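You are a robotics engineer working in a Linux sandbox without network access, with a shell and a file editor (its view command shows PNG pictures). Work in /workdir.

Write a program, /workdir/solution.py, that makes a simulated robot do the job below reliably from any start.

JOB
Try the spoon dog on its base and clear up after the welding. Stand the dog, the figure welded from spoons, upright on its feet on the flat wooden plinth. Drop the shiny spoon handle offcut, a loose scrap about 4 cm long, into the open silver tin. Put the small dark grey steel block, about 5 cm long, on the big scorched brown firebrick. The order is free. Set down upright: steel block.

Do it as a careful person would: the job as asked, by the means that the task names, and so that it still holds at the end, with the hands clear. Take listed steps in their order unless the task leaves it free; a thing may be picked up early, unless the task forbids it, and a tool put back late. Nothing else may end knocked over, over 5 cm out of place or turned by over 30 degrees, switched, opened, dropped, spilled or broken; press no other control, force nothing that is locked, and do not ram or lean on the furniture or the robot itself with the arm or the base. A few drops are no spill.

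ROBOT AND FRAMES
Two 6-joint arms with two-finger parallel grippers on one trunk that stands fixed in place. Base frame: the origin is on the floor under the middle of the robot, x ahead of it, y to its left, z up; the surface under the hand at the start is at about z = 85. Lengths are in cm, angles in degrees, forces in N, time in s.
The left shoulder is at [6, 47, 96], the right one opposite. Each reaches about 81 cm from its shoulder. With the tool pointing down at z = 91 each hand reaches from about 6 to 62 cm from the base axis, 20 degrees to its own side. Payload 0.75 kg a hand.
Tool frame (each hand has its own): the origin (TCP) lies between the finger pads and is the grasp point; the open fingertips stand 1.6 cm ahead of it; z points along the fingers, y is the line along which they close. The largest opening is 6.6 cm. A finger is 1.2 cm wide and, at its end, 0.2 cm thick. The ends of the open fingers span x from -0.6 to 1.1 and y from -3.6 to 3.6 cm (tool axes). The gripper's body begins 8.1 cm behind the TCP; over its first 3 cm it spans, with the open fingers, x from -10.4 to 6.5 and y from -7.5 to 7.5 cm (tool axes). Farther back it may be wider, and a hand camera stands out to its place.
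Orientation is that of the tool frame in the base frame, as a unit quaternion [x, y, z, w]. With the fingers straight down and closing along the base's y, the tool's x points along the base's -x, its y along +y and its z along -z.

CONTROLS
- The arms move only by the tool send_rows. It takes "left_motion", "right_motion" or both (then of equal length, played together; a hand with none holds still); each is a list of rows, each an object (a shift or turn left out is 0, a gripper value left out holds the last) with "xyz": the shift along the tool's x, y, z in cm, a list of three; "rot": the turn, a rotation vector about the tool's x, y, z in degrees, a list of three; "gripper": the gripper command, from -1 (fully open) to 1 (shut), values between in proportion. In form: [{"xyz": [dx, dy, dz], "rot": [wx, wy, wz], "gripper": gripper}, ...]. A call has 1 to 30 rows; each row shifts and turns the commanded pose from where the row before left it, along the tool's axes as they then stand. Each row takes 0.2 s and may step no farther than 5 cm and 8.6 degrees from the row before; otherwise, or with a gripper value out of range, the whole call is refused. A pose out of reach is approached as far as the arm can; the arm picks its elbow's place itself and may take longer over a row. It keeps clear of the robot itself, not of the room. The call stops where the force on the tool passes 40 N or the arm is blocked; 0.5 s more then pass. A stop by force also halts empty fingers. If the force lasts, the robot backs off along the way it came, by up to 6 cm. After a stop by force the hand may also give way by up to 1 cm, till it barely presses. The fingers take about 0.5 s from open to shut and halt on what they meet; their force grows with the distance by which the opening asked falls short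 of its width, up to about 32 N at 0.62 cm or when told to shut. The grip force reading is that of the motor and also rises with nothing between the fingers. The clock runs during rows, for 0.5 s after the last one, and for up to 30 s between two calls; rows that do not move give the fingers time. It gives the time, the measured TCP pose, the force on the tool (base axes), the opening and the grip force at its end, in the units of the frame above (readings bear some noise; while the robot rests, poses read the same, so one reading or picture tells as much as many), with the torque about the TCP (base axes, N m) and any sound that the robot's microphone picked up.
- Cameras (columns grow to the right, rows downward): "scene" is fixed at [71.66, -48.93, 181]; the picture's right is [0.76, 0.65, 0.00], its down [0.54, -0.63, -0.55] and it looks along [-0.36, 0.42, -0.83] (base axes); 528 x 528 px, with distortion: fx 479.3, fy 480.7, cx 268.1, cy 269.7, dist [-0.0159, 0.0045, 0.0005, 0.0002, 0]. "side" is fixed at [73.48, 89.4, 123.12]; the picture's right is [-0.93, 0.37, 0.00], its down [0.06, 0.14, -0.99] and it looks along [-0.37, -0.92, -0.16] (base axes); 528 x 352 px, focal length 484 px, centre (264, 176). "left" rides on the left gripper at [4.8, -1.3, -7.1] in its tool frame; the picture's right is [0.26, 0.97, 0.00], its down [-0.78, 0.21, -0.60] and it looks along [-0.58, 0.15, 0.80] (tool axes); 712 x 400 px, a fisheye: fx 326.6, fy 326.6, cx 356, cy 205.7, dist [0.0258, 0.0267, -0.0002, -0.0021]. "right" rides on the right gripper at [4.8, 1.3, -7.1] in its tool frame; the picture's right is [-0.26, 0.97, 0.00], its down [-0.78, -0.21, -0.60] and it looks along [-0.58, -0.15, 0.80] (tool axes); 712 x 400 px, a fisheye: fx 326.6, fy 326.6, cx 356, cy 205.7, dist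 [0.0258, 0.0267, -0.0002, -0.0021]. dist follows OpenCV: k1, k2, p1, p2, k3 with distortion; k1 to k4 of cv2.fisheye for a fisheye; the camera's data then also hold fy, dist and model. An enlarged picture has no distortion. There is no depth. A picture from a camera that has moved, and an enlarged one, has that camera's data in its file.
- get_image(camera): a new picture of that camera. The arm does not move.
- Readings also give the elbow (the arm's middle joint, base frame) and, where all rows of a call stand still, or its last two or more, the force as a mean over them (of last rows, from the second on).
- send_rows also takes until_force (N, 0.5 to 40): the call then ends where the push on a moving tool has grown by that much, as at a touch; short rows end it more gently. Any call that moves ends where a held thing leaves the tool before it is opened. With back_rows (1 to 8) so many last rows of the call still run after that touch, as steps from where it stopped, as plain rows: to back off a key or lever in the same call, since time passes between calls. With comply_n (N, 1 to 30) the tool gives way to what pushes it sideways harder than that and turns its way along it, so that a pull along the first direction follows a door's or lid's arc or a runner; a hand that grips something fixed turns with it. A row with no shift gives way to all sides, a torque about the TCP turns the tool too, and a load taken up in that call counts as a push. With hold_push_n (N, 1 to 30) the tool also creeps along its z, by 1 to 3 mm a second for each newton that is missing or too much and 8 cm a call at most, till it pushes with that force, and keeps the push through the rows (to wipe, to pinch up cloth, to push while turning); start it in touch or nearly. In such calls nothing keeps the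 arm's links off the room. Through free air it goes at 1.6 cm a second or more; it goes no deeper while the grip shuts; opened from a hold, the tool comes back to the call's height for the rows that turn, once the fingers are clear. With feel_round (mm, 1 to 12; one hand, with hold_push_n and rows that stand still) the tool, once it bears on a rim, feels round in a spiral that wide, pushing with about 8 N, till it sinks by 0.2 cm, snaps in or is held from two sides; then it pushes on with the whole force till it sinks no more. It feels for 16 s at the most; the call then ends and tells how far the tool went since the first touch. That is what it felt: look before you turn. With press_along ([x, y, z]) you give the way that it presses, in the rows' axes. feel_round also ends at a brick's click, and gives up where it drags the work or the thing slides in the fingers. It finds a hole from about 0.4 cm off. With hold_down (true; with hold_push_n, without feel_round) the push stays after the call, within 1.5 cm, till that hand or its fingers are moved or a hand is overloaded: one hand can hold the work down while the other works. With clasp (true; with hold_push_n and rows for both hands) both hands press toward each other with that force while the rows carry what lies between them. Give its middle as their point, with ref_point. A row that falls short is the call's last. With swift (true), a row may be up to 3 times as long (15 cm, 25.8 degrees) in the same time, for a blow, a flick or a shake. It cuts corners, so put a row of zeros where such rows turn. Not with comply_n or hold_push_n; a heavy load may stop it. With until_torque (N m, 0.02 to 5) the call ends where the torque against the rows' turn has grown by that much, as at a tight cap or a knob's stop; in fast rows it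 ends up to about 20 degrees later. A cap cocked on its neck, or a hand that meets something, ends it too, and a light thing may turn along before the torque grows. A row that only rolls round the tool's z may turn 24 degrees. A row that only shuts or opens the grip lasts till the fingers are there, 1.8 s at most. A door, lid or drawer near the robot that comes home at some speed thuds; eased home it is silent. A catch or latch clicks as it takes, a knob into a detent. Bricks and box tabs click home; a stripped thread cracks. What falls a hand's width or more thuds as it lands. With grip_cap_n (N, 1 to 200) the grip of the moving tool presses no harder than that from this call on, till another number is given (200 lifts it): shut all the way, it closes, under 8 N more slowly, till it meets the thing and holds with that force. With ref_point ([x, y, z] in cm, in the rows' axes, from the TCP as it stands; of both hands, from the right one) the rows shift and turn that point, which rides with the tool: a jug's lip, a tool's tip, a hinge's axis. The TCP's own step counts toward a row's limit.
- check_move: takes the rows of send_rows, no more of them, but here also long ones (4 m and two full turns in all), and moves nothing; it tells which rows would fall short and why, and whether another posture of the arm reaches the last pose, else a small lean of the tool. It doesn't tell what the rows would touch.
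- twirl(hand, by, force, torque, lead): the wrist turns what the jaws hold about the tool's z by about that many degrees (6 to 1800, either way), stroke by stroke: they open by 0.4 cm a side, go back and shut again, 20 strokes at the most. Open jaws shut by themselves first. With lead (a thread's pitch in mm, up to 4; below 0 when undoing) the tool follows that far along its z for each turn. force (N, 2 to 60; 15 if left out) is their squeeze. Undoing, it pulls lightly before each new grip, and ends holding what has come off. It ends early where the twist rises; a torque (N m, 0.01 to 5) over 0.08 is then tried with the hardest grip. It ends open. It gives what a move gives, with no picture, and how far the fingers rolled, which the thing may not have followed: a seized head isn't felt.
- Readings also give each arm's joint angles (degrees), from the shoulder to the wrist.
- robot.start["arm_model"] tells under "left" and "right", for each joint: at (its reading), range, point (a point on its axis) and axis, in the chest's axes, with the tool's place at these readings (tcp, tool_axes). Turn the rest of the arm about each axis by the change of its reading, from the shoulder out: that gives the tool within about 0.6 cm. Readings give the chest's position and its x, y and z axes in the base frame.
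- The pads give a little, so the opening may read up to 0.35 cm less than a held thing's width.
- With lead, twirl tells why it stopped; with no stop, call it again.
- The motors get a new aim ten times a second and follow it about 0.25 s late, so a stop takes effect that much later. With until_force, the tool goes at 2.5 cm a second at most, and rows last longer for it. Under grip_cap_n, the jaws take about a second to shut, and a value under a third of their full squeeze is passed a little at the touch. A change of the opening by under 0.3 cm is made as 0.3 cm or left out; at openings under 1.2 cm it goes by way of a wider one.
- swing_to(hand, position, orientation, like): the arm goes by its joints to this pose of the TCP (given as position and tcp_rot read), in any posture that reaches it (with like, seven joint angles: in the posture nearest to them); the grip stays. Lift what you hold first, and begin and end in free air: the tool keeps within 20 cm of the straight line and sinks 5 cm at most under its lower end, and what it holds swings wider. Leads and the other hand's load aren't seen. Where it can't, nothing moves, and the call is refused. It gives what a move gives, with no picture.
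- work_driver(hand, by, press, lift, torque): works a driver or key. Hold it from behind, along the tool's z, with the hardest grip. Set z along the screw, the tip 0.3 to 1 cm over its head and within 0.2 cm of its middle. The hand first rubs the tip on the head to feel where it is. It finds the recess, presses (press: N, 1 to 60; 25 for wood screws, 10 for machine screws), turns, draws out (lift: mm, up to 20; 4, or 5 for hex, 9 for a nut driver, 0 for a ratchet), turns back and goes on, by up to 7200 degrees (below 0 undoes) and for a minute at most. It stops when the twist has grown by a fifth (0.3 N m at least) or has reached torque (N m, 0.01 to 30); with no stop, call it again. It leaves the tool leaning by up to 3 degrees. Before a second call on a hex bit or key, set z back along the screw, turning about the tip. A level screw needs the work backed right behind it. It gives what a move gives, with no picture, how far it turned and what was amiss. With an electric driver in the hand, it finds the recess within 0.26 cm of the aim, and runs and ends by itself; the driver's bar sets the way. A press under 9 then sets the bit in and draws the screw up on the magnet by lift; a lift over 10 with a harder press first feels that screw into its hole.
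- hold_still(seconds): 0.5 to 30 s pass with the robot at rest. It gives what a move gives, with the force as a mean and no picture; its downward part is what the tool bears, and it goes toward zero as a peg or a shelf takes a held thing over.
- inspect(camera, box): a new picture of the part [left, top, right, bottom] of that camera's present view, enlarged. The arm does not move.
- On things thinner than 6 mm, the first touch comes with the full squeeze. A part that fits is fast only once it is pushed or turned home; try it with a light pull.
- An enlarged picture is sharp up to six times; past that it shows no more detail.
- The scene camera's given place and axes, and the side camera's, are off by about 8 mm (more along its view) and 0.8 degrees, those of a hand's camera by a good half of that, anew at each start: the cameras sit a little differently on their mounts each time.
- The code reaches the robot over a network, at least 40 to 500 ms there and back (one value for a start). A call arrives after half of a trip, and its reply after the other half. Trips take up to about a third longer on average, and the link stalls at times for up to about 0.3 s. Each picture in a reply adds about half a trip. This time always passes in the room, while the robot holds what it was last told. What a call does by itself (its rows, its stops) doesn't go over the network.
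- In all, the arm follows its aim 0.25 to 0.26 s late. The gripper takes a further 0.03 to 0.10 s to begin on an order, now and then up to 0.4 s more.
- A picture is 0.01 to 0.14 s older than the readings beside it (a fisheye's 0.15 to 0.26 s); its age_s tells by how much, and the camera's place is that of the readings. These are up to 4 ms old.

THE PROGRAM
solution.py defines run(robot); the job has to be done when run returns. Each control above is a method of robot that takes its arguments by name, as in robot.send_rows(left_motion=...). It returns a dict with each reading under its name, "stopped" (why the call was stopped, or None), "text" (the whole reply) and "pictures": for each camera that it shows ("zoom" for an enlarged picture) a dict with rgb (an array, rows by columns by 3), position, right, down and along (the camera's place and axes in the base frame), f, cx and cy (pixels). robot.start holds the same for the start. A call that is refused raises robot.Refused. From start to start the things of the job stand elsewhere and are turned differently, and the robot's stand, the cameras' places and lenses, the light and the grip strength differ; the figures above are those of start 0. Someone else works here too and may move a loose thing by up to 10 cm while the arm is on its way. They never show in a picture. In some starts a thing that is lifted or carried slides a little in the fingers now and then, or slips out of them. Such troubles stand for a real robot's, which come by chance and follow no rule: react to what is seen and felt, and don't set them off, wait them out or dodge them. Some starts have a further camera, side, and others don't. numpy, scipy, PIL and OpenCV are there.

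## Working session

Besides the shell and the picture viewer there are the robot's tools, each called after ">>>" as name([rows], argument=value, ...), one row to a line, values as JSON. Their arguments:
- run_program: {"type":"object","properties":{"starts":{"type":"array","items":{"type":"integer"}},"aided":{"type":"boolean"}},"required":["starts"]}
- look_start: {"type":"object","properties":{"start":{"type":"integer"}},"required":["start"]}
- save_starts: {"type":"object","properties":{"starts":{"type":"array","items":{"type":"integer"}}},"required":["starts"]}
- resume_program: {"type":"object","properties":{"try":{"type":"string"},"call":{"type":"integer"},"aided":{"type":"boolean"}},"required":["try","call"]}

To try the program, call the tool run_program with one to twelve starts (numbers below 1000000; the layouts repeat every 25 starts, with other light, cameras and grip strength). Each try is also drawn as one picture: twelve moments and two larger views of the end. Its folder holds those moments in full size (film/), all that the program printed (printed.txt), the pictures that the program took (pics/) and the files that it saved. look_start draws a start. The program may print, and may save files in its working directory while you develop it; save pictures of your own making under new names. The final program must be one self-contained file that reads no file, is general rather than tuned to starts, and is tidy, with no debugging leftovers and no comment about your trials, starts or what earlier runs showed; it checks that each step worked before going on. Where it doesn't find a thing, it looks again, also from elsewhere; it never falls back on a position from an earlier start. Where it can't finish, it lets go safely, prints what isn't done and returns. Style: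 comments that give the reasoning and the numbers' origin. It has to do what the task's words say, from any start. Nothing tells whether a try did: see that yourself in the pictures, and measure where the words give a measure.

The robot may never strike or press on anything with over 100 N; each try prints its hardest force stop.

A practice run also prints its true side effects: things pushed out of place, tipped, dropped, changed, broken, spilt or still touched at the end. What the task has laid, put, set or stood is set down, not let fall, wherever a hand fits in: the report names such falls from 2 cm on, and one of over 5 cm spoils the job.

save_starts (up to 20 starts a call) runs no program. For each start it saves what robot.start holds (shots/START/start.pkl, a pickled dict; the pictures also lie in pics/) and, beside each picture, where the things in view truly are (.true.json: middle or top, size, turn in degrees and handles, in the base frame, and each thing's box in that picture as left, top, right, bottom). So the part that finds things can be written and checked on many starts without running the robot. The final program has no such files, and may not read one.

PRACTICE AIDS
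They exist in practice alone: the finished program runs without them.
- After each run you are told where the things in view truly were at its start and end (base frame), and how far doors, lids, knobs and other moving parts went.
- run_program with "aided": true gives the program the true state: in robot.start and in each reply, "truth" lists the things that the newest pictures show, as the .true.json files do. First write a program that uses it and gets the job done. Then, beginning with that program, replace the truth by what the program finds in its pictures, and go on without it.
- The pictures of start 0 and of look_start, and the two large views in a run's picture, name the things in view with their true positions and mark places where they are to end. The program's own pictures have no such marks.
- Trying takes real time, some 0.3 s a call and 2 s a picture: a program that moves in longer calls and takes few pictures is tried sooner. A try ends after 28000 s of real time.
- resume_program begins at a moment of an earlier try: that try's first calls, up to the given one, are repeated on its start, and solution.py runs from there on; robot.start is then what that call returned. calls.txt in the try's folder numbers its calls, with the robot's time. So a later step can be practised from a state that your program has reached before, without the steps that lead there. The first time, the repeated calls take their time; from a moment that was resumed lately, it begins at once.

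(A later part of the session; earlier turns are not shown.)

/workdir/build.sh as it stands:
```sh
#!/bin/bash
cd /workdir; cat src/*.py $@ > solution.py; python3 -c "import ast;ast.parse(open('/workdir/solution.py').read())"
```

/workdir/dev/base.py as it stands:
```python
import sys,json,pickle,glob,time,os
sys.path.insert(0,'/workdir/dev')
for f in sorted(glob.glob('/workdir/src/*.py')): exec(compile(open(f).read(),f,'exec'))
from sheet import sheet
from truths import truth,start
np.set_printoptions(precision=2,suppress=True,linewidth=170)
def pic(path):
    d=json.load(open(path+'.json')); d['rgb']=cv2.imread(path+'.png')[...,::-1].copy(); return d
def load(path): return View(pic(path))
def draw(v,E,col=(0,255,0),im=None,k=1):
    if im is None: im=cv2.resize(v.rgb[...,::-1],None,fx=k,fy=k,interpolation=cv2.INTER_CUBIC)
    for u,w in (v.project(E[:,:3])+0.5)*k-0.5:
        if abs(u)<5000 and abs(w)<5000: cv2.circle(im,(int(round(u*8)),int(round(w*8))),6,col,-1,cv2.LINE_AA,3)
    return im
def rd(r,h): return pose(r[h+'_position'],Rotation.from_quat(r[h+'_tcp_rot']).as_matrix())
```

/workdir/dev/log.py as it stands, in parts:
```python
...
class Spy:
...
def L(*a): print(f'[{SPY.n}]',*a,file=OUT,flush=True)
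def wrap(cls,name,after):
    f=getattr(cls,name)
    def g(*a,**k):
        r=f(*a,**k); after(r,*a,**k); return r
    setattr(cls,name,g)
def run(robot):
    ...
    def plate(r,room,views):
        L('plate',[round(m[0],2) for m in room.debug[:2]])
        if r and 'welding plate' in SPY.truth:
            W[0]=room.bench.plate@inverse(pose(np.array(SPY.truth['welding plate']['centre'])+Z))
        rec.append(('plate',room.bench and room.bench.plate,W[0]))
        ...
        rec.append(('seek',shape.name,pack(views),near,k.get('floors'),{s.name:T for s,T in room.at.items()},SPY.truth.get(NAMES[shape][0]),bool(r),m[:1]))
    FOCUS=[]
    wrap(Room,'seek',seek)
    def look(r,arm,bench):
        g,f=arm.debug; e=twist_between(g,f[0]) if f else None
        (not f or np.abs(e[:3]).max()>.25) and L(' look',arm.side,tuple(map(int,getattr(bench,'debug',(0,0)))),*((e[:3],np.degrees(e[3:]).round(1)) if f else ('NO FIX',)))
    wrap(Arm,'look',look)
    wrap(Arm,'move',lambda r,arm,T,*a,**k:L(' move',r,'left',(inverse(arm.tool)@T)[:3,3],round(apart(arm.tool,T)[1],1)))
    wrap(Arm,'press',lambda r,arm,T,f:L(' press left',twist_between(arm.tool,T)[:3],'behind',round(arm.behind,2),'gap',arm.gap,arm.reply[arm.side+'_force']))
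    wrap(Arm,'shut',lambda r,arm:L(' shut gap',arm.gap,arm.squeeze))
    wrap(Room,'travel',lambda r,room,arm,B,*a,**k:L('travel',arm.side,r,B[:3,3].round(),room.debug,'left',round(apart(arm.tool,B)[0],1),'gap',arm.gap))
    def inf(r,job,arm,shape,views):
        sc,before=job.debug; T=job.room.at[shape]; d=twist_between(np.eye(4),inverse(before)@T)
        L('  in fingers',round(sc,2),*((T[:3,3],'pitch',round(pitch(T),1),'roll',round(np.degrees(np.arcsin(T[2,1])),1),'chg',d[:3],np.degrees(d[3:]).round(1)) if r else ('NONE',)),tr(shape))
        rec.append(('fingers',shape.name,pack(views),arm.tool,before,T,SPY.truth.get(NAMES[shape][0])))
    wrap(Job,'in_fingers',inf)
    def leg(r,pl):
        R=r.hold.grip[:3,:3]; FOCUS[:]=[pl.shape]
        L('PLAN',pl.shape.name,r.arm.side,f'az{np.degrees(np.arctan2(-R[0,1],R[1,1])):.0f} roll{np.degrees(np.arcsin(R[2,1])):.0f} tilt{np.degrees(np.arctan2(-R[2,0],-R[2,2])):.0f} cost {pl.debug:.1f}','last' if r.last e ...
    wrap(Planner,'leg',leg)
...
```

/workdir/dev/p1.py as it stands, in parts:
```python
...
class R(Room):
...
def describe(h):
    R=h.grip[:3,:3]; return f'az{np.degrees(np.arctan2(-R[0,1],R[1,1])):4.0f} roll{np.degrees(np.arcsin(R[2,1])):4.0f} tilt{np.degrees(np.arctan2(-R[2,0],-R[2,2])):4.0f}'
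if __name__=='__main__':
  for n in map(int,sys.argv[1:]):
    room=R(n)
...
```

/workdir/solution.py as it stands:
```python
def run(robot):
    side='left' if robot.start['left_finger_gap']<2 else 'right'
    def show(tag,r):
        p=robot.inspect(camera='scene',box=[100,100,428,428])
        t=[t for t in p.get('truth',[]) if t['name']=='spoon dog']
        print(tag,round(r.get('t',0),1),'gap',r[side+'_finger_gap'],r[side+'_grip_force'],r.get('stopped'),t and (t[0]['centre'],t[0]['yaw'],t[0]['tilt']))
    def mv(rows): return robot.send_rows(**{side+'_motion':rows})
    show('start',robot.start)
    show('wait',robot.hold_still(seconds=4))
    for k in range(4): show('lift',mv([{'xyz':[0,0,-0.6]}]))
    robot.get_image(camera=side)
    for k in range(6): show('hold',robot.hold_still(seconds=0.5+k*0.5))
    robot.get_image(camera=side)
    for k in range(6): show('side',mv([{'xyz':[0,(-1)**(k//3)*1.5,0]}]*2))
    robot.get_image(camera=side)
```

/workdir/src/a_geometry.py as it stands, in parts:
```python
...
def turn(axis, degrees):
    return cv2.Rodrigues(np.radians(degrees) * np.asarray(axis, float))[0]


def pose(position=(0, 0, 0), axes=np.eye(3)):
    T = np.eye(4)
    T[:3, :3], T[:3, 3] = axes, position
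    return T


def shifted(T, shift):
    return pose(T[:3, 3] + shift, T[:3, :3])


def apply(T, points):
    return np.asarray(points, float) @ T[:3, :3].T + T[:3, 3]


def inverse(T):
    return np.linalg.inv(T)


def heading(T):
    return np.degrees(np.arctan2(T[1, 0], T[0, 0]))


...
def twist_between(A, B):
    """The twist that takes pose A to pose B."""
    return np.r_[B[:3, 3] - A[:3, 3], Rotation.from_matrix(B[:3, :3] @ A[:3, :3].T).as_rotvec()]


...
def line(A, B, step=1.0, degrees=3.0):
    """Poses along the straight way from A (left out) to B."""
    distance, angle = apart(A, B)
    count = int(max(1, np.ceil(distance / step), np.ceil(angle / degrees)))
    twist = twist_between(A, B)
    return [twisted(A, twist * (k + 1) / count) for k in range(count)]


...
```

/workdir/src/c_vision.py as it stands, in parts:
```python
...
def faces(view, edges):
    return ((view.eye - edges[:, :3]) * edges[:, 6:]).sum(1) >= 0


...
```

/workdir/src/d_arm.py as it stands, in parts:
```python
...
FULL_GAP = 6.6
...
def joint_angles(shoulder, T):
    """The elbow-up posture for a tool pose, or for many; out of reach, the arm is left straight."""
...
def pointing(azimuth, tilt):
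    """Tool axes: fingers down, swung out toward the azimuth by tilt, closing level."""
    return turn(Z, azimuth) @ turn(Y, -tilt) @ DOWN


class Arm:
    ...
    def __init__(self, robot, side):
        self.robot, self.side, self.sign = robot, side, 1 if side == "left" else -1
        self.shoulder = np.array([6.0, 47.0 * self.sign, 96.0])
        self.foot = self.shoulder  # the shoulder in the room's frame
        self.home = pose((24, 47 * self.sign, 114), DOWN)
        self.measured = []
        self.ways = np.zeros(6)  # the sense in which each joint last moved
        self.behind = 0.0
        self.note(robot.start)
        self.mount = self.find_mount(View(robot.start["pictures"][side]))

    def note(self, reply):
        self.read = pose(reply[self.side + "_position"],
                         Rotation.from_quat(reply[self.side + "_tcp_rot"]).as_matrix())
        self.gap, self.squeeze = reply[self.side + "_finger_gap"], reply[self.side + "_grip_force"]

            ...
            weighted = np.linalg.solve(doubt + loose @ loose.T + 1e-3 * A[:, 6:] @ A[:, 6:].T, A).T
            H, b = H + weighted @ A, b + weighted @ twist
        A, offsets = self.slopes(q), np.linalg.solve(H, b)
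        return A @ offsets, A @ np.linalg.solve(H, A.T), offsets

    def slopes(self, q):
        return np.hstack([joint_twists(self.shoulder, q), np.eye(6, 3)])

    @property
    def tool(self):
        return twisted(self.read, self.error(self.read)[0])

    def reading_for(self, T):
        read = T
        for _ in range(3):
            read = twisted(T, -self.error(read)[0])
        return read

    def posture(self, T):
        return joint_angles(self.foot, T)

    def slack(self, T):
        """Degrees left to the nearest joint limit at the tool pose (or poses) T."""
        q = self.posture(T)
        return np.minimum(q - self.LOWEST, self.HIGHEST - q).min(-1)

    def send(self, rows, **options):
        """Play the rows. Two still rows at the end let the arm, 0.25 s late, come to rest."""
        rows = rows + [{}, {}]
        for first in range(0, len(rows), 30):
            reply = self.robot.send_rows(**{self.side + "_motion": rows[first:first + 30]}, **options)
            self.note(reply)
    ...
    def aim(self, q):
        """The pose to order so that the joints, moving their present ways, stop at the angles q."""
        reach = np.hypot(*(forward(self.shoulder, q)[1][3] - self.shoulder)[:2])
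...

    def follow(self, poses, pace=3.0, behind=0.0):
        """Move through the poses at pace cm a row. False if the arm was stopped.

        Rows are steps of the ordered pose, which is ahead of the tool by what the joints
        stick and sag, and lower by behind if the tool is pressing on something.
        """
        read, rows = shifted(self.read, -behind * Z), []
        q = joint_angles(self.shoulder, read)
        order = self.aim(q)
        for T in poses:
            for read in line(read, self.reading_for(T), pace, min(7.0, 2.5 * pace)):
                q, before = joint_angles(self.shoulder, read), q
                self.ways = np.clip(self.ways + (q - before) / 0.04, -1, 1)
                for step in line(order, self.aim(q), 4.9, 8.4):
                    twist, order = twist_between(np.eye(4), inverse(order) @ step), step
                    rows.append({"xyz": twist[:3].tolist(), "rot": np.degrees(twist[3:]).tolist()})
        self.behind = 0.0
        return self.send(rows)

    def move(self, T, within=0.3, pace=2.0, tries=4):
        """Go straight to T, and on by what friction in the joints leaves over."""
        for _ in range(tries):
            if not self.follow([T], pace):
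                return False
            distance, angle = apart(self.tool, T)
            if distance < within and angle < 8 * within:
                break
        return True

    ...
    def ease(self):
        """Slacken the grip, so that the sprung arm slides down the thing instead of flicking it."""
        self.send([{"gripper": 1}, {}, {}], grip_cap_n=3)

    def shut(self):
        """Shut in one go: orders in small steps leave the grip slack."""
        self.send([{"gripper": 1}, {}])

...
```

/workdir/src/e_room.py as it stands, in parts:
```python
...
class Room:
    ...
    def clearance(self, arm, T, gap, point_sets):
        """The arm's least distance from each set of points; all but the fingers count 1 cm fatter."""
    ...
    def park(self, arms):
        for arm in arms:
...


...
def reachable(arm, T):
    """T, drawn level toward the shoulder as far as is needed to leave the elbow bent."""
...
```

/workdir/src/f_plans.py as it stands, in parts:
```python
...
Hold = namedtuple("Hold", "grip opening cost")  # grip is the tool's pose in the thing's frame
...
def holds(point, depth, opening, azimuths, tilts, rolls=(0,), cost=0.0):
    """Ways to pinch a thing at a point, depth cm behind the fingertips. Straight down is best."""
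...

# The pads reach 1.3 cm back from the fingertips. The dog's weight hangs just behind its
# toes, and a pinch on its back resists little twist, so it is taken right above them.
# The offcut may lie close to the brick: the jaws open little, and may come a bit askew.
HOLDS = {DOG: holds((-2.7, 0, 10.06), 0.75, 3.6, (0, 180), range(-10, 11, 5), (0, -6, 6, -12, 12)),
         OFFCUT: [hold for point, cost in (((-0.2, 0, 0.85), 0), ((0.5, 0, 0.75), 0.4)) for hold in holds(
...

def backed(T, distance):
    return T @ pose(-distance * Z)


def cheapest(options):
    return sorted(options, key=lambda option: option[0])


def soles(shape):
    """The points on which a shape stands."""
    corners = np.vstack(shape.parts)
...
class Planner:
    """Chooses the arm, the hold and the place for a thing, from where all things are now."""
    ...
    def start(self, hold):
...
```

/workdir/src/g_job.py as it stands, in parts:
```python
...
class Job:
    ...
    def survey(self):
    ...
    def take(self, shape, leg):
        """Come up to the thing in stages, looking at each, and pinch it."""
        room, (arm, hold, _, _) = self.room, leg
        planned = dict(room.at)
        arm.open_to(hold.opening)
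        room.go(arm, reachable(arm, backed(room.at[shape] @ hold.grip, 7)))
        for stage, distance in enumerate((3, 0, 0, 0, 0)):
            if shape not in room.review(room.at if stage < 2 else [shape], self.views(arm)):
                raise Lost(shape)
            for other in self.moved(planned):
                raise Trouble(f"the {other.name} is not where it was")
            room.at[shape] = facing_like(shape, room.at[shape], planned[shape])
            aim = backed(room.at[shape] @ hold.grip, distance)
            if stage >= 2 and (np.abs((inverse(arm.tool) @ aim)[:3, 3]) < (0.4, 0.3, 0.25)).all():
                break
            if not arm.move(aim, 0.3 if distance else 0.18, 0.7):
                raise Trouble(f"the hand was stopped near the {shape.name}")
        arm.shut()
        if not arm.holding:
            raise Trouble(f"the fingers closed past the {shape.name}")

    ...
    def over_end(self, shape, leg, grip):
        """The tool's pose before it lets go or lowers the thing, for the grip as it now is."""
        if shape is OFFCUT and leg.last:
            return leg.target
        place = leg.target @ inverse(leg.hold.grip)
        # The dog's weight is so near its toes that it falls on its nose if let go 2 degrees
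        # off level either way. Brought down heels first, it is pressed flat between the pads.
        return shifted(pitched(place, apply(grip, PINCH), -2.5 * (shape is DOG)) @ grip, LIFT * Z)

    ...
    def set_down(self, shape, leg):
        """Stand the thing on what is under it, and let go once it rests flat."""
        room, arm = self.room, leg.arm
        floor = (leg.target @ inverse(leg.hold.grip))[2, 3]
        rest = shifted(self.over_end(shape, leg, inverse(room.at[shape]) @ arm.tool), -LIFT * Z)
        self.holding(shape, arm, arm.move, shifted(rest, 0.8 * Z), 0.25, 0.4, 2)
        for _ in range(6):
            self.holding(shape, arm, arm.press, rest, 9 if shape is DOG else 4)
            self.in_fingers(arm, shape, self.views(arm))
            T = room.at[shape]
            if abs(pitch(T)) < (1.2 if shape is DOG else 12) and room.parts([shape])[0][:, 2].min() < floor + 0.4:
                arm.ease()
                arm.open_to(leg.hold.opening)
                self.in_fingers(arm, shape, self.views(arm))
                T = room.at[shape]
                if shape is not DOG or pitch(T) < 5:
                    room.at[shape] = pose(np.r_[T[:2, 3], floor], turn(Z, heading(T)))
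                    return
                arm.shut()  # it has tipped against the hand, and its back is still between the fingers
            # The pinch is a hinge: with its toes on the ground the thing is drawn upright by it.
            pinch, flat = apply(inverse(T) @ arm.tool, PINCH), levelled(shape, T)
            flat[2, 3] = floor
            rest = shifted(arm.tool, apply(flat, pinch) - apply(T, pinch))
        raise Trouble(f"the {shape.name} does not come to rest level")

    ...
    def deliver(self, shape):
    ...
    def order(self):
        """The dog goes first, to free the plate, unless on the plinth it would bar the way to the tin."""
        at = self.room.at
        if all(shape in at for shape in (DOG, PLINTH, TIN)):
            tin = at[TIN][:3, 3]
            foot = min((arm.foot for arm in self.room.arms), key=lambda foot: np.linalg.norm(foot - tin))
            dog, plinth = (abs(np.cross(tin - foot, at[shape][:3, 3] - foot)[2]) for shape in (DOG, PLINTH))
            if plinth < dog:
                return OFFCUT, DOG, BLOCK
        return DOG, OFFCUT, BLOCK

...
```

View /workdir/view/a.png

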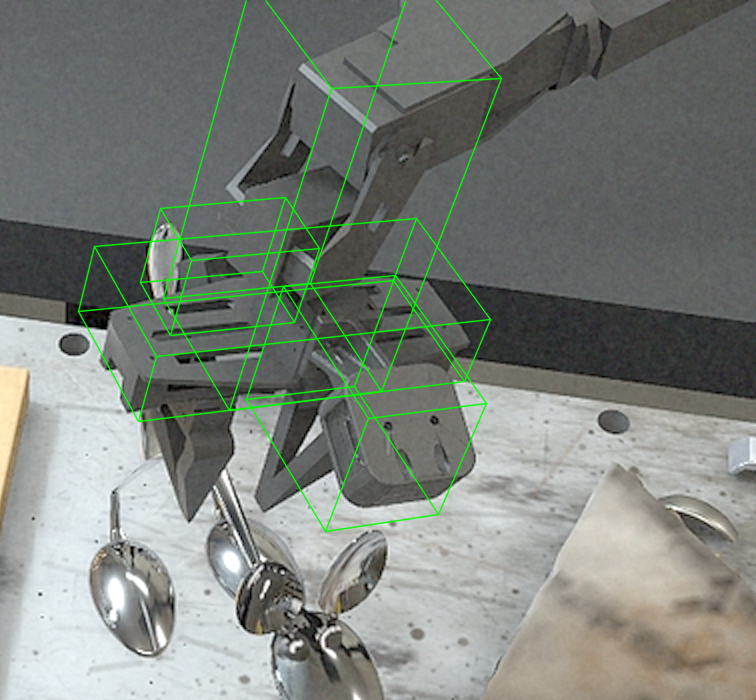

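```bash
cd /workdir && cp -r src src_v1
python3 - <<'EOF'
import re
p='src/f_plans.py'; s=open(p).read()
s=s.replace('''# The pads reach 1.3 cm back from the fingertips. The dog's weight hangs just behind its
# toes, and a pinch on its back resists little twist, so it is taken right above them.
''','''def flat_holds(point, slope, depth, opening):
    """Ways to pinch a strip that runs along x by its faces, with the fingers lying level."""
    found = []
    for side, askew, roll in product((-90, 90), range(-50, 51, 10), (-90, 90)):
        axes = turn(Y, slope) @ pointing(side + askew, 90) @ turn(Z, roll)
        found.append(Hold(pose(point - axes @ (0.4, 0, 1.62 - depth), axes), opening, (askew / 40) ** 2))
    return found


# The pads reach 1.2 cm back from the fingertips. The dog's back is a strip 8 by 2 mm:
# pinched by its edges it creeps round till the dog lies over, so it is taken by its faces.
''')
s=s.replace("holds((-2.7, 0, 10.06), 0.75, 3.6, (0, 180), range(-10, 11, 5), (0, -6, 6, -12, 12))","flat_holds((-3.6, 0, 10.16), 6.5, 0.7, 3.6)")
s=s.replace('''def backed(T, distance):
    return T @ pose(-distance * Z)
''','''def backed(T, distance):
    """The tool pose T drawn back. Once its fingers are free, a level hand also rises."""
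    return pose(0.7 * max(0, distance - 3) * Z) @ T @ pose(-distance * Z) if False else _backed(T, distance)


def _backed(T, distance):
    U = T @ pose(-distance * Z)
    U[..., 2, 3] += 0.7 * max(0, distance - 3) * (1 - np.abs(T[..., 2, 2]))
    return U
''')
open(p,'w').write(s)
p='dev/p1.py'; s=open(p).read()
s=s.replace('''    R=h.grip[:3,:3]; return''','''    R=h.grip[:3,:3]
    if abs(R[2,1])>.8: return f'dir{np.degrees(np.arctan2(R[1,2],R[0,2])):4.0f} cam{"head" if R[0,0]>0 else "tail"}'
    return''')
open(p,'w').write(s)
EOF
cd dev; (S=DOG timeout 500 python3 p1.py $(seq 0 12) > /tmp/a.txt 2>&1 &  S=DOG timeout 500 python3 p1.py $(seq 13 24) > /tmp/b.txt 2>&1; wait); cat /tmp/a.txt /tmp/b.txt
```

```text
 0 on dog right dir -80 camtail cost 3.9 -> [0.  0.  2.5] 180 [-64. 115.  42.] 0.3s
 1 on dog left  dir -80 camtail cost 2.4 -> [-0.  -1.5  2.5] -15 [-136.   37.   47.] 0.2s
2 no hand can take the spoon dog to the plinth 4.6
 3 on dog right dir -70 camtail cost 1.7 -> [0.  0.  2.5] 0 [-55. 115.  50.] 1.2s
4 no hand can take the spoon dog to the plinth 4.3
5 no hand can take the spoon dog to the plinth 4.3
 6 on dog left  dir -60 camtail cost 3.3 -> [0.  1.5 2.5] 15 [152.  33. 108.] 0.6s
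 7 on dog left  dir -60 camtail cost 3.2 -> [-0.  -1.5  2.5] -165 [146.  33. 113.] 0.2s
8 no hand can take the spoon dog to the plinth 4.1
 9 on dog left  dir -60 camtail cost 3.2 RELAY [42.8 12.8 87. ] 60 [103.  73. 126.] 10.9s
 9 on dog left  dir -80 camhead cost 1.0 RELAY [42.8 12.8 87. ] 60 [130.  64. -69.] 5.4s
 9 on dog left  dir -80 camhead cost 1.0 RELAY [42.8 12.8 87. ] 60 [130.  64. -69.] 5.6s
10 on dog left  dir -80 camtail cost 2.3 -> [0.  0.  2.5] 180 [-146.   45.   59.] 0.3s
11 on dog left  dir -80 camtail cost 1.3 -> [0.  0.  2.5] 0 [-145.   50.   60.] 0.2s
12 on dog right dir -80 camtail cost 3.0 -> [0.  0.  2.5] 0 [-64. 111.  46.] 0.4s
13 on dog right dir -70 camtail cost 0.7 -> [-0.   0.   2.5] 0 [-70. 102.  49.] 0.4s
14 on dog left  dir -80 camtail cost 1.5 -> [0.  0.  2.5] 180 [-118.   51.   35.] 0.4s
15 on dog left  dir -60 camtail cost 3.8 -> [-0.   0.   2.5] 180 [125.  39. 131.] 0.2s
16 on dog right dir -70 camtail cost 1.5 -> [0.  0.  2.5] 0 [-63. 112.  44.] 0.5s
17 on dog right dir -70 camtail cost 0.5 -> [0.  0.  2.5] 0 [-75. 101.  43.] 0.3s
18 no hand can take the spoon dog to the plinth 4.6
19 on dog right dir -70 camtail cost 2.2 -> [0.  0.  2.5] 180 [-58. 115.  47.] 0.4s
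20 on dog right dir  70 camtail cost 2.7 RELAY [33.8  7.8 87. ] 60 [ 89.  87. -20.] 14.6s
20 on dog left  dir -70 camtail cost 1.3 -> [ 0.  -1.5  2.5] -165 [134.  33. 124.] 1.2s
21 no hand can take the spoon dog to the plinth 3.1
22 on dog left  dir -80 camtail cost 2.2 -> [0.  1.5 2.5] 165 [-134.   52.   51.] 0.2s
23 no hand can take the spoon dog to the plinth 4.3
24 no hand can take the spoon dog to the plinth 4.2
```

```bash
cd /workdir/dev && cat > q2.py <<'EOF'
from p1 import *
for n in map(int,sys.argv[1:]):
    room=R(n); pl=Planner(room,DOG); c=room.bench.plate[:2,3]
    print('==',n,'plate',c,'plinth',room.at[PLINTH][:2,3]-c,round(heading(room.at[PLINTH])),'block',room.at[BLOCK][:2,3]-c,'tin',room.at[TIN][:2,3]-c)
    for hold in HOLDS[DOG]:
        out=[]
        for arm in room.arms:
            T=pl.start(hold); sl=arm.slack(T)
            if sl<-12: continue
            body = apply(T @ inverse(hold.grip), DOG.body)
            way = [backed(T, d) for d in (0, 1.5, 3)] + [reachable(arm, backed(T, d)) for d in (5, 7)]
            cl=np.array([room.clearance(arm, U, hold.opening, (body, *pl.obstacles)) for U in way])
            if cl.min()>-1.5: out.append(f'{arm.side[0]} q{arm.posture(T)[2:].round()} slack {sl:.0f} own {cl[:,0].min():.1f} tall {cl[:,1].min():.1f} low {cl[:,2].round(1)}')
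        if out: print(describe(hold),*out)
EOF
python3 q2.py 2 21
```

```text
== 2 plate [38.75  4.75] plinth [ -4.35 -20.75] 1 block [-13.05   7.65] tin [27.25  2.65]
dir-110 camhead l q[ 116. -126.   68. -126.] slack 34 own 1.2 tall 8.0 low [ 0.9 -0.2 -1.3 -0.7  0.5]
dir-100 camtail l q[ 120. -139.   63.   61.] slack 21 own 1.2 tall 8.0 low [ 1.   0.1 -0.9 -0.6  0.8]
dir-100 camhead l q[ 121. -140.   62. -118.] slack 20 own 1.2 tall 8.0 low [ 1.2  0.8 -0.3 -0.4  0.9]
dir -90 camtail l q[ 124. -156.   58.   70.] slack 4 own 1.2 tall 8.0 low [ 1.3  1.2  0.3 -0.2  1.2]
dir -90 camhead l q[ 125. -157.   58. -109.] slack 3 own 1.2 tall 8.0 low [1.4 1.4 1.1 0.2 1.3]
dir -70 camtail l q[126. 165.  53.  93.] slack -5 own 1.2 tall 8.0 low [1.  0.4 0.2 1.5 2.9]
dir -70 camhead l q[125. 163.  53. -86.] slack -3 own 0.6 tall 8.0 low [0.4 0.2 0.2 1.5 2.9]
dir -60 camtail l q[123. 145.  55. 105.] slack 15 own 0.6 tall 8.0 low [0.4 0.3 0.2 1.5 2.8]
dir -60 camhead l q[122. 143.  55. -74.] slack 17 own -0.1 tall 8.0 low [0.4 0.3 0.2 1.5 2.8]
dir -50 camtail l q[118. 127.  58. 116.] slack 33 own -0.1 tall 8.0 low [0.5 0.3 0.2 1.5 2.8]
dir -50 camhead l q[117. 126.  58. -63.] slack 34 own -0.8 tall 8.0 low [0.5 0.3 0.2 1.5 2.8]
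dir -40 camtail l q[111. 112.  64. 126.] slack 37 own -0.8 tall 8.0 low [0.4 0.2 0.2 1.5 3. ] r q[ 31. -85.  88.   3.] slack -4 own -0.8 tall 8.0 low [0.4 0.2 0.2 1.5 3. ]
dir -40 camhead l q[110. 111.  64. -53.] slack 36 own -0.8 tall 8.0 low [0.4 0.3 0.3 1.6 3.1] r q[  38.  -85.   88. -174.] slack -8 own -0.8 tall 8.0 low [0.4 0.3 0.3 1.6 3.1]
dir  40 camhead r q[101. 154.  39. 113.] slack 6 own -0.8 tall 8.0 low [1.9 0.7 0.3 1.6 3. ]
dir  40 camtail r q[100. 153.  39. -65.] slack 7 own -0.8 tall 8.0 low [1.4 0.4 0.2 1.5 2.9]
dir  50 camhead r q[ 97. 135.  45. 128.] slack 25 own -0.8 tall 8.0 low [1.6 0.4 0.1 1.4 2.8]
dir  50 camtail r q[ 96. 133.  45. -51.] slack 27 own -0.1 tall 8.0 low [ 1.3  0.1 -0.   1.2  2.7]
dir  60 camhead r q[ 91. 119.  53. 140.] slack 26 own -0.1 tall 8.0 low [ 1.7  0.3 -0.2  1.1  2.5]
dir  60 camtail r q[ 89. 118.  53. -39.] slack 25 own 0.6 tall 8.0 low [ 1.6  0.2 -0.3  1.   2.4]
dir  70 camhead r q[ 83. 108.  62. 148.] slack 18 own 0.6 tall 8.0 low [ 1.6  0.4 -0.4  0.9  2.2]
dir  70 camtail r q[ 81. 107.  62. -30.] slack 20 own 1.3 tall 8.0 low [ 1.6  0.4 -0.5  0.8  2.1]
dir  80 camhead r q[ 72. 100.  71. 156.] slack 10 own 1.3 tall 8.0 low [ 1.3  0.2 -0.4  0.6  2. ]
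dir  80 camtail r q[ 69.  99.  71. -22.] slack 13 own 1.3 tall 8.0 low [ 1.5  0.3 -0.4  0.6  2. ]
dir  90 camhead r q[ 57.  94.  81. 164.] slack 2 own 1.3 tall 8.0 low [ 1.4  0.2 -0.5  0.7  2. ]
dir  90 camtail r q[ 53.  93.  81. -14.] slack 5 own 1.3 tall 6.3 low [ 1.3  0.6 -0.4  0.7  2. ]
dir 100 camhead r q[ 34.  91.  90. 176.] slack -10 own 1.3 tall 8.0 low [ 1.2  0.7 -0.4  0.6  1.4]
dir 100 camtail r q[24. 91. 90.  1.] slack -10 own 1.3 tall 4.1 low [1.  1.  0.1 0.5 1.4]
== 21 plate [ 38.75 -15.25] plinth [  0.95 -17.05] 172 block [-11.25   8.45] tin [34.25 -3.85]
dir-110 camhead l q[  77. -136.   45. -132.] slack 16 own 1.2 tall 8.0 low [ 0.9 -0.2 -1.3 -0.7  0.5]
dir-100 camtail l q[  81. -153.   39.   61.] slack 7 own 1.2 tall 8.0 low [ 1.   0.1 -0.9 -0.6  0.8]
dir-100 camhead l q[  82. -154.   39. -117.] slack 6 own 1.2 tall 8.0 low [ 1.2  0.8 -0.3 -0.4  0.9]
dir -90 camtail r q[ 48. -78. 124.  15.] slack -5 own 1.2 tall 8.0 low [1.3 1.2 0.3 0.4 1.5]
dir -90 camhead r q[  52.  -76.  124. -163.] slack -5 own 1.2 tall 8.0 low [1.4 1.1 1.1 0.6 1.7]
dir -80 camtail l q[ 82. 159.  35. 101.] slack 1 own 1.2 tall 8.0 low [0.7 0.3 0.  1.3 1.7] r q[ 63. -76. 115.  22.] slack 4 own 1.2 tall 8.0 low [0.7 0.3 0.  1.3 1.7]
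dir -80 camhead l q[ 82. 158.  35. -78.] slack 2 own 1.2 tall 8.0 low [ 0.1 -0.  -0.   1.3  2.3] r q[  66.  -75.  115. -157.] slack 4 own 1.2 tall 8.0 low [ 0.1 -0.  -0.   1.3  2.3]
dir -70 camtail l q[ 79. 136.  38. 120.] slack 19 own 1.2 tall 8.0 low [ 0.   0.  -0.   1.3  2.7] r q[ 76. -78. 106.  27.] slack 13 own 1.2 tall 8.0 low [ 0.   0.  -0.   1.3  2.7]
dir -70 camhead l q[ 77. 134.  38. -58.] slack 18 own 0.6 tall 8.0 low [ 0.   0.  -0.   1.3  2.7] r q[  78.  -77.  106. -152.] slack 13 own 0.6 tall 8.0 low [ 0.   0.  -0.   1.3  2.7]
dir -60 camtail l q[ 72. 117.  45. 136.] slack 16 own 0.6 tall 8.0 low [ 0.   0.  -0.   1.3  2.6] r q[ 87. -81.  97.  31.] slack 22 own 0.6 tall 8.0 low [ 0.   0.  -0.   1.3  2.6]
dir -60 camhead l q[ 70. 115.  45. -42.] slack 15 own -0.1 tall 8.0 low [ 0.   0.  -0.   1.3  2.6] r q[  90.  -80.   97. -148.] slack 18 own -0.1 tall 8.0 low [ 0.   0.  -0.   1.3  2.6]
dir -50 camtail l q[ 61. 102.  53. 150.] slack 11 own -0.1 tall 8.0 low [ 0.  -0.  -0.   1.3  2.7] r q[ 98. -86.  89.  35.] slack 29 own -0.1 tall 8.0 low [ 0.  -0.  -0.   1.3  2.7]
dir -50 camhead l q[ 58. 101.  53. -28.] slack 9 own -0.8 tall 8.0 low [0.  0.  0.  1.4 2.8] r q[ 100.  -86.   89. -144.] slack 22 own -0.8 tall 8.0 low [0.  0.  0.  1.4 2.8]
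dir -40 camtail l q[ 45.  92.  63. 162.] slack 3 own -0.8 tall 8.0 low [0.1 0.1 0.1 1.5 3.3] r q[107. -92.  81.  40.] slack 35 own -0.8 tall 8.0 low [0.1 0.1 0.1 1.5 3.3]
dir -40 camhead l q[ 40.  90.  64. -15.] slack 1 own -0.8 tall 8.0 low [0.1 0.1 0.2 1.6 3.6] r q[ 109.  -92.   81. -139.] slack 27 own -0.8 tall 8.0 low [0.1 0.1 0.2 1.6 3.6]
dir  40 camhead r q[132. 132.  60. 119.] slack 28 own -0.8 tall 8.0 low [-0.  -0.   0.1  1.5  3. ]
dir  40 camtail r q[131. 131.  60. -60.] slack 29 own -0.8 tall 8.0 low [-0.1 -0.1 -0.   1.5  2.9]
dir  50 camhead r q[126. 117.  67. 127.] slack 34 own -0.8 tall 8.0 low [-0.2 -0.2 -0.1  1.3  2.8]
dir  50 camtail r q[125. 116.  67. -52.] slack 35 own -0.1 tall 8.0 low [-0.3 -0.3 -0.2  1.2  2.7]
dir  60 camhead r q[119. 105.  74. 133.] slack 33 own -0.1 tall 8.0 low [-0.4 -0.4 -0.4  1.1  2.5]
dir  60 camtail r q[118. 105.  74. -46.] slack 39 own 0.6 tall 8.0 low [-0.5 -0.5 -0.5  1.   2.4]
dir  70 camhead r q[111.  96.  81. 138.] slack 28 own 0.6 tall 8.0 low [-0.5 -0.6 -0.6  0.8  2.2]
dir  70 camtail r q[109.  96.  81. -41.] slack 34 own 1.3 tall 8.0 low [-0.6 -0.7 -0.7  0.7  2.1]
dir  80 camhead r q[102.  89.  89. 143.] slack 23 own 1.3 tall 8.0 low [-0.5 -0.8 -0.8  0.6  2. ]
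dir  80 camtail r q[100.  89.  89. -36.] slack 29 own 1.3 tall 8.0 low [-0.5 -0.8 -0.9  0.4  1.9]
dir  90 camhead r q[ 92.  84.  98. 147.] slack 19 own 1.3 tall 8.0 low [-0.5 -0.8 -0.9  0.3  1.7]
dir  90 camtail r q[ 89.  84.  98. -32.] slack 21 own 1.3 tall 8.0 low [-0.5 -0.8 -0.9  0.2  1.6]
dir 100 camhead r q[ 81.  80. 106. 151.] slack 13 own 1.3 tall 8.0 low [-0.6 -0.8 -0.9  0.1  1.3]
dir 100 camtail r q[ 78.  81. 106. -28.] slack 13 own 1.3 tall 6.1 low [-0.2 -0.8 -0.9  0.1  1.3]
dir 110 camhead r q[ 69.  78. 115. 155.] slack 4 own 1.2 tall 8.0 low [ 0.2 -0.6 -1.   0.1  1.2]
dir 110 camtail r q[ 66.  79. 115. -23.] slack 4 own 1.3 tall 3.4 low [ 0.8  0.2 -0.4  0.1  1.2]
dir 120 camhead r q[ 55.  79. 124. 161.] slack -5 own -0.1 tall 3.7 low [0.7 0.5 0.5 0.1 1.1]
dir 120 camtail r q[ 51.  80. 124. -17.] slack -5 own -0.3 tall 3.3 low [0.6 0.5 0.5 0.7 1. ]
```

```bash
cd /workdir/dev; (S=BLOCK,DOG timeout 550 python3 p1.py $(seq 0 12) > /tmp/a.txt 2>&1 &  S=BLOCK,DOG timeout 550 python3 p1.py $(seq 13 24) > /tmp/b.txt 2>&1; wait); cat /tmp/a.txt /tmp/b.txt | grep -v "block .*->"; cat > q3.py <<'EOF'
from p1 import *
for n in range(25):
    room=R(n); c=room.bench.plate[:2,3]
    print(n,c,'plinth',room.at[PLINTH][:2,3]-c,round(heading(room.at[PLINTH])),'block',room.at[BLOCK][:2,3]-c,'tin',room.at[TIN][:2,3]-c)
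EOF
python3 q3.py
```

```text
 0 on dog right dir -70 camtail cost 1.0 -> [0.  0.  2.5] 180 [-67. 108.  43.] 0.4s
 1 on dog left  dir -80 camtail cost 2.4 -> [-0.  -1.5  2.5] -15 [-136.   37.   47.] 0.3s
 2 on dog left  dir -60 camtail cost 2.6 -> [0.  0.  2.5] 0 [155.  32. 105.] 0.2s
 3 on dog right dir -70 camtail cost 1.7 -> [0.  0.  2.5] 0 [-55. 115.  50.] 1.1s
 4 on dog left  dir -60 camtail cost 3.2 -> [ 0.  -1.5  2.5] -165 [134.  46. 118.] 0.2s
 5 on dog left  dir -60 camtail cost 2.9 -> [0.  1.5 2.5] 15 [127.  35. 130.] 0.4s
 6 on dog left  dir -60 camtail cost 3.2 -> [0.  1.5 2.5] 15 [152.  33. 108.] 0.5s
 7 on dog left  dir -60 camtail cost 3.2 -> [-0.  -1.5  2.5] -165 [146.  33. 113.] 0.2s
 8 on dog left  dir -70 camtail cost 2.3 -> [ 0.  -1.5  2.5] -165 [147.  21. 115.] 0.4s
 9 on dog left  dir -60 camtail cost 3.0 RELAY [42.8 12.8 87. ] 60 [103.  73. 126.] 10.5s
 9 on dog left  dir -80 camhead cost 1.0 RELAY [42.8 12.8 87. ] 60 [130.  64. -69.] 5.4s
 9 on dog left  dir -80 camhead cost 1.0 RELAY [42.8 12.8 87. ] 60 [130.  64. -69.] 5.3s
10 on dog left  dir -80 camtail cost 1.3 -> [0.  0.  2.5] 180 [-146.   45.   59.] 0.3s
11 on dog left  dir -80 camtail cost 1.3 -> [0.  0.  2.5] 0 [-145.   50.   60.] 0.2s
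12 on dog right dir -70 camtail cost 0.8 -> [0.  0.  2.5] 0 [-68. 105.  47.] 0.4s
13 on dog right dir -70 camtail cost 0.7 -> [-0.   0.   2.5] 0 [-70. 102.  49.] 0.3s
14 on dog left  dir -80 camtail cost 1.5 -> [0.  0.  2.5] 180 [-118.   51.   35.] 0.3s
15 on dog left  dir -60 camtail cost 2.0 -> [-0.   0.   2.5] 180 [125.  39. 131.] 0.2s
16 on dog right dir -70 camtail cost 1.4 -> [0.  0.  2.5] 0 [-63. 112.  44.] 0.4s
17 on dog right dir -70 camtail cost 0.5 -> [0.  0.  2.5] 0 [-75. 101.  43.] 0.3s
18 on dog left  dir -60 camtail cost 2.5 -> [-0.   0.   2.5] -180 [150.  41. 107.] 0.2s
19 on dog right dir -70 camtail cost 1.6 -> [0.  0.  2.5] 180 [-58. 115.  47.] 0.4s
20 on dog left  dir -60 camtail cost 2.0 -> [0.  0.  2.5] 180 [143.  28. 117.] 0.7s
21 on dog right dir -70 camtail cost 2.2 -> [ 0.  -1.5  2.5] -165 [-66. 111.  41.] 0.5s
22 on dog left  dir -80 camtail cost 2.2 -> [0.  1.5 2.5] 165 [-134.   52.   51.] 0.2s
23 on dog left  dir -60 camtail cost 2.0 -> [0.  0.  2.5] 0 [137.  35. 121.] 0.2s
24 on dog left  dir -60 camtail cost 2.9 -> [ 0.  -1.5  2.5] -165 [132.  32. 126.] 0.4s
0 [ 38.75 -15.25] plinth [  1.25 -18.35] -172 block [-13.15   9.35] tin [33.25 -3.35]
1 [43.75  9.75] plinth [ -0.65 -21.65] 17 block [-12.45   0.05] tin [28.85  4.05]
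2 [38.75  4.75] plinth [ -4.35 -20.75] 1 block [-13.05   7.65] tin [27.25  2.65]
3 [ 38.75 -15.25] plinth [ -4.55 -22.65] -6 block [-12.35  -0.75] tin [32.75  2.15]
4 [38.75  9.75] plinth [ -0.75 -17.65] -176 block [-11.25   8.35] tin [32.85  4.95]
5 [38.75 -0.25] plinth [  0.75 -17.35] 0 block [-12.05   6.55] tin [30.55 10.05]
6 [38.75  4.75] plinth [ -2.85 -21.05] -11 block [-12.85   1.75] tin [29.05  9.55]
7 [43.75  4.75] plinth [  3.25 -15.85] -179 block [-13.25   0.35] tin [26.15 10.65]
8 [38.75 -5.25] plinth [  2.25 -17.35] 178 block [-13.15   9.05] tin [27.25 -1.65]
9 [38.75  9.75] plinth [  0.75 -18.05] 166 block [-13.25  16.15] tin [28.05  2.95]
10 [38.75 14.75] plinth [ -0.25 -22.05] -177 block [-13.65   9.75] tin [35.35  2.15]
11 [38.75 14.75] plinth [ -0.85 -17.15] 3 block [-11.35   3.85] tin [36.55  9.45]
12 [ 38.75 -15.25] plinth [ -0.25 -22.25] 9 block [-12.25   7.65] tin [32.75 -4.15]
13 [ 38.75 -15.25] plinth [ -2.15 -21.55] 18 block [-12.25   0.95] tin [31.35  1.95]
14 [43.75  9.75] plinth [ -5.15 -21.95] 166 block [-12.45   0.75] tin [30.05  8.45]
15 [38.75  4.75] plinth [ -3.05 -20.75] -165 block [-13.15   5.45] tin [26.55  3.65]
16 [ 38.75 -15.25] plinth [ -1.15 -16.95] 6 block [-13.45   3.85] tin [34.45 -6.45]
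17 [ 43.75 -20.25] plinth [  0.35 -19.75] 7 block [-13.95  13.65] tin [28.25 -7.65]
18 [38.75  9.75] plinth [ -3.25 -18.55] -172 block [-13.05   4.35] tin [27.75 -1.25]
19 [ 38.75 -15.25] plinth [ -4.35 -16.25] -175 block [-11.95   3.55] tin [34.15 -5.05]
20 [38.75  4.75] plinth [  1.15 -22.65] -173 block [-10.75  12.25] tin [28.45  4.05]
21 [ 38.75 -15.25] plinth [  0.95 -17.05] 172 block [-11.25   8.45] tin [34.25 -3.85]
22 [38.75 14.75] plinth [ -2.95 -19.45] -171 block [-13.55  15.95] tin [35.55  7.55]
23 [38.75  4.75] plinth [ -1.95 -20.35] 10 block [-12.85  13.25] tin [29.25  1.55]
24 [38.75 -0.25] plinth [ -0.25 -18.85] 176 block [-13.05   8.75] tin [31.25 11.05]
```

```bash
cd /workdir && python3 - <<'EOF'
p='src/f_plans.py'; s=open(p).read()
s=s.replace('''    return pose(0.7 * max(0, distance - 3) * Z) @ T @ pose(-distance * Z) if False else _backed(T, distance)


def _backed(T, distance):
''','')
open(p,'w').write(s)

p='src/d_arm.py'; s=open(p).read()
a=s.index('    def follow(self'); b=s.index('    def move(self')
s=s[:a]+'''    def steps(self, order):
        """The rows that take the ordered pose on to a new one."""
        rows = []
        for step in line(self.order, order, 4.9, 8.4):
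            twist, self.order = twist_between(np.eye(4), inverse(self.order) @ step), step
            rows.append({"xyz": twist[:3].tolist(), "rot": np.degrees(twist[3:]).tolist()})
        return rows

    def follow(self, poses, pace=3.0):
        """Move through the poses at pace cm a row. False if the arm was stopped.

        Rows are steps of the ordered pose. In free air that is ahead of the tool by what the
        joints stick and sag; while the tool bears on something it has to be remembered.
        """
        read, rows = self.bearing if self.bearing is not None else self.read, []
        q = joint_angles(self.shoulder, read)
        self.order, self.bearing = self.aim(q), None
        for T in poses:
            for read in line(read, self.reading_for(T), pace, min(7.0, 2.5 * pace)):
                q, before = joint_angles(self.shoulder, read), q
                self.ways = np.clip(self.ways + (q - before) / 0.04, -1, 1)
                rows += self.steps(self.aim(q))
        return self.send(rows)

'''+s[b:]
a=s.index('        for _ in range(3):\n            self.follow([shifted(T, -depth'); b=s.index('    def shut(self')
s=s[:a]+'''        for _ in range(3):
            self.follow([shifted(T, -depth * Z)], 0.15)
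            self.bearing = self.reading_for(shifted(T, -depth * Z))
            short = self.tool[2, 3] - T[2, 3]
            if short > -0.25 * depth:
                break
            T = shifted(T, short * Z)

    def relax(self):
        """Stop pressing: order the pose that the tool has. Friction then keeps the joints still."""
        self.ways, self.bearing = np.zeros(6), None
        self.send(self.steps(self.aim(joint_angles(self.shoulder, self.read))))

    def open_to(self, gap):
        self.send([{"gripper": float(np.clip(1 - 2 * gap / FULL_GAP, -1, 1))}, {}])

'''+s[b:]
s=s.replace("        self.behind = 0.0\n        self.note(robot.start)\n","        self.note(robot.start)\n        self.order, self.bearing = self.read, None  # bearing: where the tool would be if nothing held it up\n")
s=s.replace('''    @property
    def holding(self):
        return self.gap > 0.12 and self.squeeze > 8
''','''    def holds(self, shape):
        """Whether the fingers may be holding it: the dog's back is so thin that they can read shut."""
        return self.squeeze > 8 and (self.gap > 0.12 or shape is DOG)
''')
open(p,'w').write(s)

p='src/g_job.py'; s=open(p).read()
s=s.replace("arm.holding","arm.holds(shape)")
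s=s.replace("-2.5 * (shape is DOG)","-1.0 * (shape is DOG)")
s=s.replace("arm.ease()","arm.relax()")
s=s.replace("""                return OFFCUT, DOG, BLOCK
        return DOG, OFFCUT, BLOCK""","""                return OFFCUT, BLOCK, DOG
        return BLOCK, DOG, OFFCUT""")
open(p,'w').write(s)

p='dev/log.py'; s=open(p).read()
s=s.replace("""'behind',round(arm.behind,2),'gap'""","""'behind',(arm.read-arm.bearing)[:3,3],'gap'""")
s=s.replace("""    wrap(Arm,'shut'""","""    wrap(Arm,'relax',lambda r,arm:L(' relax',arm.tool[:3,3],arm.reply[arm.side+'_force']))
    wrap(Arm,'open_to',lambda r,arm,g:L(' open',arm.tool[:3,3]))
    wrap(Arm,'shut'""")
s=s.replace("""f'az{np.degrees(np.arctan2(-R[0,1],R[1,1])):.0f} roll{np.degrees(np.arcsin(R[2,1])):.0f} tilt{np.degrees(np.arctan2(-R[2,0],-R[2,2])):.0f} cost {pl.debug:.1f}'""",
"""f'dir{np.degrees(np.arctan2(R[1,2],R[0,2])):.0f} cam{"head" if R[0,0]>0 else "tail"} dip{-np.degrees(np.arcsin(R[2,2])):.0f}' if abs(R[2,1])>.8 else f'az{np.degrees(np.arctan2(-R[0,1],R[1,1])):.0f} roll{np.degrees(np.arcsin(R[2,1])):.0f} tilt{np.degrees(np.arctan2(-R[2,0],-R[2,2])):.0f}',f'cost {pl.debug:.1f}'""")
open(p,'w').write(s)
EOF
cat > dev/exp10.py <<'EOF'
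def _run(robot):
    job=Job(robot); job.survey()
    n=[0]; f=job.find
    def find(shape):
        n[0]+=1
        if n[0]>1: raise RuntimeError('stop')
        f(shape)
    job.find=find
    try:
        job.deliver(BLOCK); job.deliver(DOG); job.room.park(job.room.arms)
    except (RuntimeError,Trouble) as e: print(e)
EOF
./build.sh dev/log.py dev/exp10.py
```

```text
(no output)
```

>>> run_program(starts=[0,4], aided=true)

```text
start 0: the program ran to its end; ended at 392 s after 166 calls; force stops 1, the hardest at 40 N; side effects: none; picture: runs/023_start0/film.png
truly, at the start (base frame, cm): spoon dog middle [43.6, -12.2, 96.2], turned -152.0 degrees; wooden plinth middle [40.0, -33.6, 88.2], turned -172.0 degrees; spoon handle offcut middle [30.4, 9.5, 87.5], turned -112.0 degrees; quench tin middle [72.0, -18.6, 90.7], turned 3.0 degrees; steel block middle [25.6, -5.9, 88.2], turned -11.0 degrees; scorched firebrick middle [41.9, 6.8, 88.5], turned -90.0 degrees; bent spoon leg middle [32.9, 36.7, 91.1], turned -80.0 degrees; welding plate middle [38.8, -15.3, 86.0], turned -90.0 degrees; teaspoon middle [31.5, 51.0, 85.4], turned -90.0 degrees; teaspoon middle [39.9, 48.5, 85.4], turned -93.0 degrees; bent spoon leg middle [37.6, 29.5, 91.1], turned -110.0 degrees; teaspoon middle [44.6, 48.0, 85.4], turned -86.0 degrees; spoon handle middle [34.1, 62.5, 85.4], turned to 0.0 degrees (shut 0.0, open 90.0); spoon handle middle [39.2, 61.5, 85.4], turned to 0.0 degrees (shut 0.0, open 90.0); spoon handle middle [44.8, 61.5, 85.4], turned to 0.0 degrees (shut 0.0, open 90.0); earth clamp lever middle [26.3, 20.0, 89.8], turned to -1.0 degrees (shut 0.0, open 22.0)
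truly, at the end (base frame, cm): spoon dog middle [41.7, -10.6, 94.2], turned -129.0 degrees; wooden plinth middle [39.9, -33.6, 88.2], turned -172.0 degrees; spoon handle offcut middle [30.4, 9.5, 87.5], turned -112.0 degrees; quench tin middle [72.0, -18.6, 90.7], turned 3.0 degrees; steel block middle [43.8, 7.2, 91.1], turned -14.0 degrees; scorched firebrick middle [41.9, 6.8, 88.5], turned -90.0 degrees; bent spoon leg middle [32.9, 36.7, 91.1], turned -80.0 degrees; teaspoon middle [31.5, 51.0, 85.4], turned -90.0 degrees; welding plate middle [38.7, -15.3, 86.0], turned -90.0 degrees; teaspoon middle [39.9, 48.5, 85.4], turned -93.0 degrees; spoon handle middle [34.1, 62.5, 85.4], turned to 0.0 degrees (shut 0.0, open 90.0); bent spoon leg middle [37.6, 29.5, 91.1], turned -110.0 degrees; spoon handle middle [39.2, 61.5, 85.4], turned to 0.0 degrees (shut 0.0, open 90.0); teaspoon middle [44.6, 48.0, 85.4], turned -86.0 degrees; spoon handle middle [44.8, 61.5, 85.4], turned to 0.0 degrees (shut 0.0, open 90.0); earth clamp lever middle [26.3, 20.0, 89.8], turned to -1.0 degrees (shut 0.0, open 22.0)
truly, parts that move: spoon handle turns from 0 (shut) to 90 (open) degrees: 0 at the start, 0 to 0 on the way, 0 at the end; spoon handle turns from 0 (shut) to 90 (open) degrees: 0 at the start, 0 to 0 on the way, 0 at the end; spoon handle turns from 0 (shut) to 90 (open) degrees: 0 at the start, 0 to 0 on the way, 0 at the end; earth clamp lever turns from 0 (shut) to 22 (open) degrees: -1 at the start, -1 to -1 on the way, -1 at the end; lamp head turns from 0 (shut) to 60 (open) degrees: 0 at the start, 0 to 0 on the way, 0 at the end; lamp arm turns from 0 (shut) to 35 (open) degrees: 0 at the start, 0 to 0 on the way, 0 at the end; top bench drawer slides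 from 0 (shut) to 380 (open) mm: 0 at the start, 0 to 0 on the way, 0 at the end
the steel block is not where it was
the tin is not where it was
the spoon dog does not come to rest level
the spoon dog is not where it should be
the spoon dog is nowhere to be seen

start 4: the program ran to its end; ended at 124 s after 67 calls; force stops 0; side effects: none; picture: runs/023_start4/film.png
truly, at the start (base frame, cm): spoon dog middle [43.6, 12.8, 96.2], turned -152.0 degrees; wooden plinth middle [38.0, -7.9, 88.2], turned -176.0 degrees; spoon handle offcut middle [30.4, 34.5, 87.5], turned -112.0 degrees; quench tin middle [71.6, 14.7, 90.7], turned 132.0 degrees; steel block middle [27.5, 18.1, 88.2], turned -8.0 degrees; scorched firebrick middle [41.9, 31.8, 88.5], turned -90.0 degrees; lamp arm middle [51.0, -55.4, 120.1], turned to 0.0 degrees (shut 0.0, open 35.0); earth clamp lever middle [26.3, 45.0, 89.8], turned to -1.0 degrees (shut 0.0, open 22.0); bent spoon leg middle [37.6, 54.5, 91.1], turned -110.0 degrees; earth clamp middle [26.3, 44.6, 86.2], turned -90.0 degrees; lamp button middle [48.6, -56.2, 86.6], slid to -0.0 (shut 0.0, open 0.4); bent spoon leg middle [32.9, 61.7, 91.1], turned -80.0 degrees; pliers middle [49.8, 51.1, 85.8], turned 90.0 degrees; welding plate middle [38.8, 9.7, 86.0], turned -90.0 degrees; broken firebrick middle [59.9, 46.0, 86.5], turned -90.0 degrees
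truly, at the end (base frame, cm): spoon dog middle [38.2, -7.8, 98.7], turned -177.0 degrees; wooden plinth middle [38.0, -7.9, 88.2], turned -176.0 degrees; spoon handle offcut middle [30.4, 34.5, 87.5], turned -112.0 degrees; quench tin middle [71.6, 14.7, 90.7], turned 132.0 degrees; steel block middle [44.0, 32.4, 91.1], turned 29.0 degrees; scorched firebrick middle [41.9, 31.8, 88.5], turned -90.0 degrees; earth clamp lever middle [26.3, 45.0, 89.8], turned to -1.0 degrees (shut 0.0, open 22.0); earth clamp middle [26.3, 44.6, 86.2], turned -90.0 degrees; bent spoon leg middle [37.6, 54.5, 91.1], turned -110.0 degrees; lamp arm middle [51.0, -55.4, 120.1], turned to 0.0 degrees (shut 0.0, open 35.0); bent spoon leg middle [32.9, 61.7, 91.1], turned -80.0 degrees; lamp head middle [23.8, -41.7, 149.3], turned to 0.0 degrees (shut 0.0, open 60.0); lamp button middle [48.6, -56.2, 86.6], slid to -0.0 (shut 0.0, open 0.4); pliers middle [49.8, 51.1, 85.8], turned 90.0 degrees; teaspoon middle [31.5, 76.0, 85.4], turned -90.0 degrees; teaspoon middle [39.9, 73.5, 85.4], turned -93.0 degrees
truly, parts that move: lamp arm turns from 0 (shut) to 35 (open) degrees: 0 at the start, 0 to 0 on the way, 0 at the end; earth clamp lever turns from 0 (shut) to 22 (open) degrees: -1 at the start, -1 to -1 on the way, -1 at the end; lamp button slides from 0 (shut) to 4 (open) mm: -0 at the start, -0 to -0 on the way, -0 at the end; lamp head turns from 0 (shut) to 60 (open) degrees: 0 at the start, 0 to 0 on the way, 0 at the end
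```

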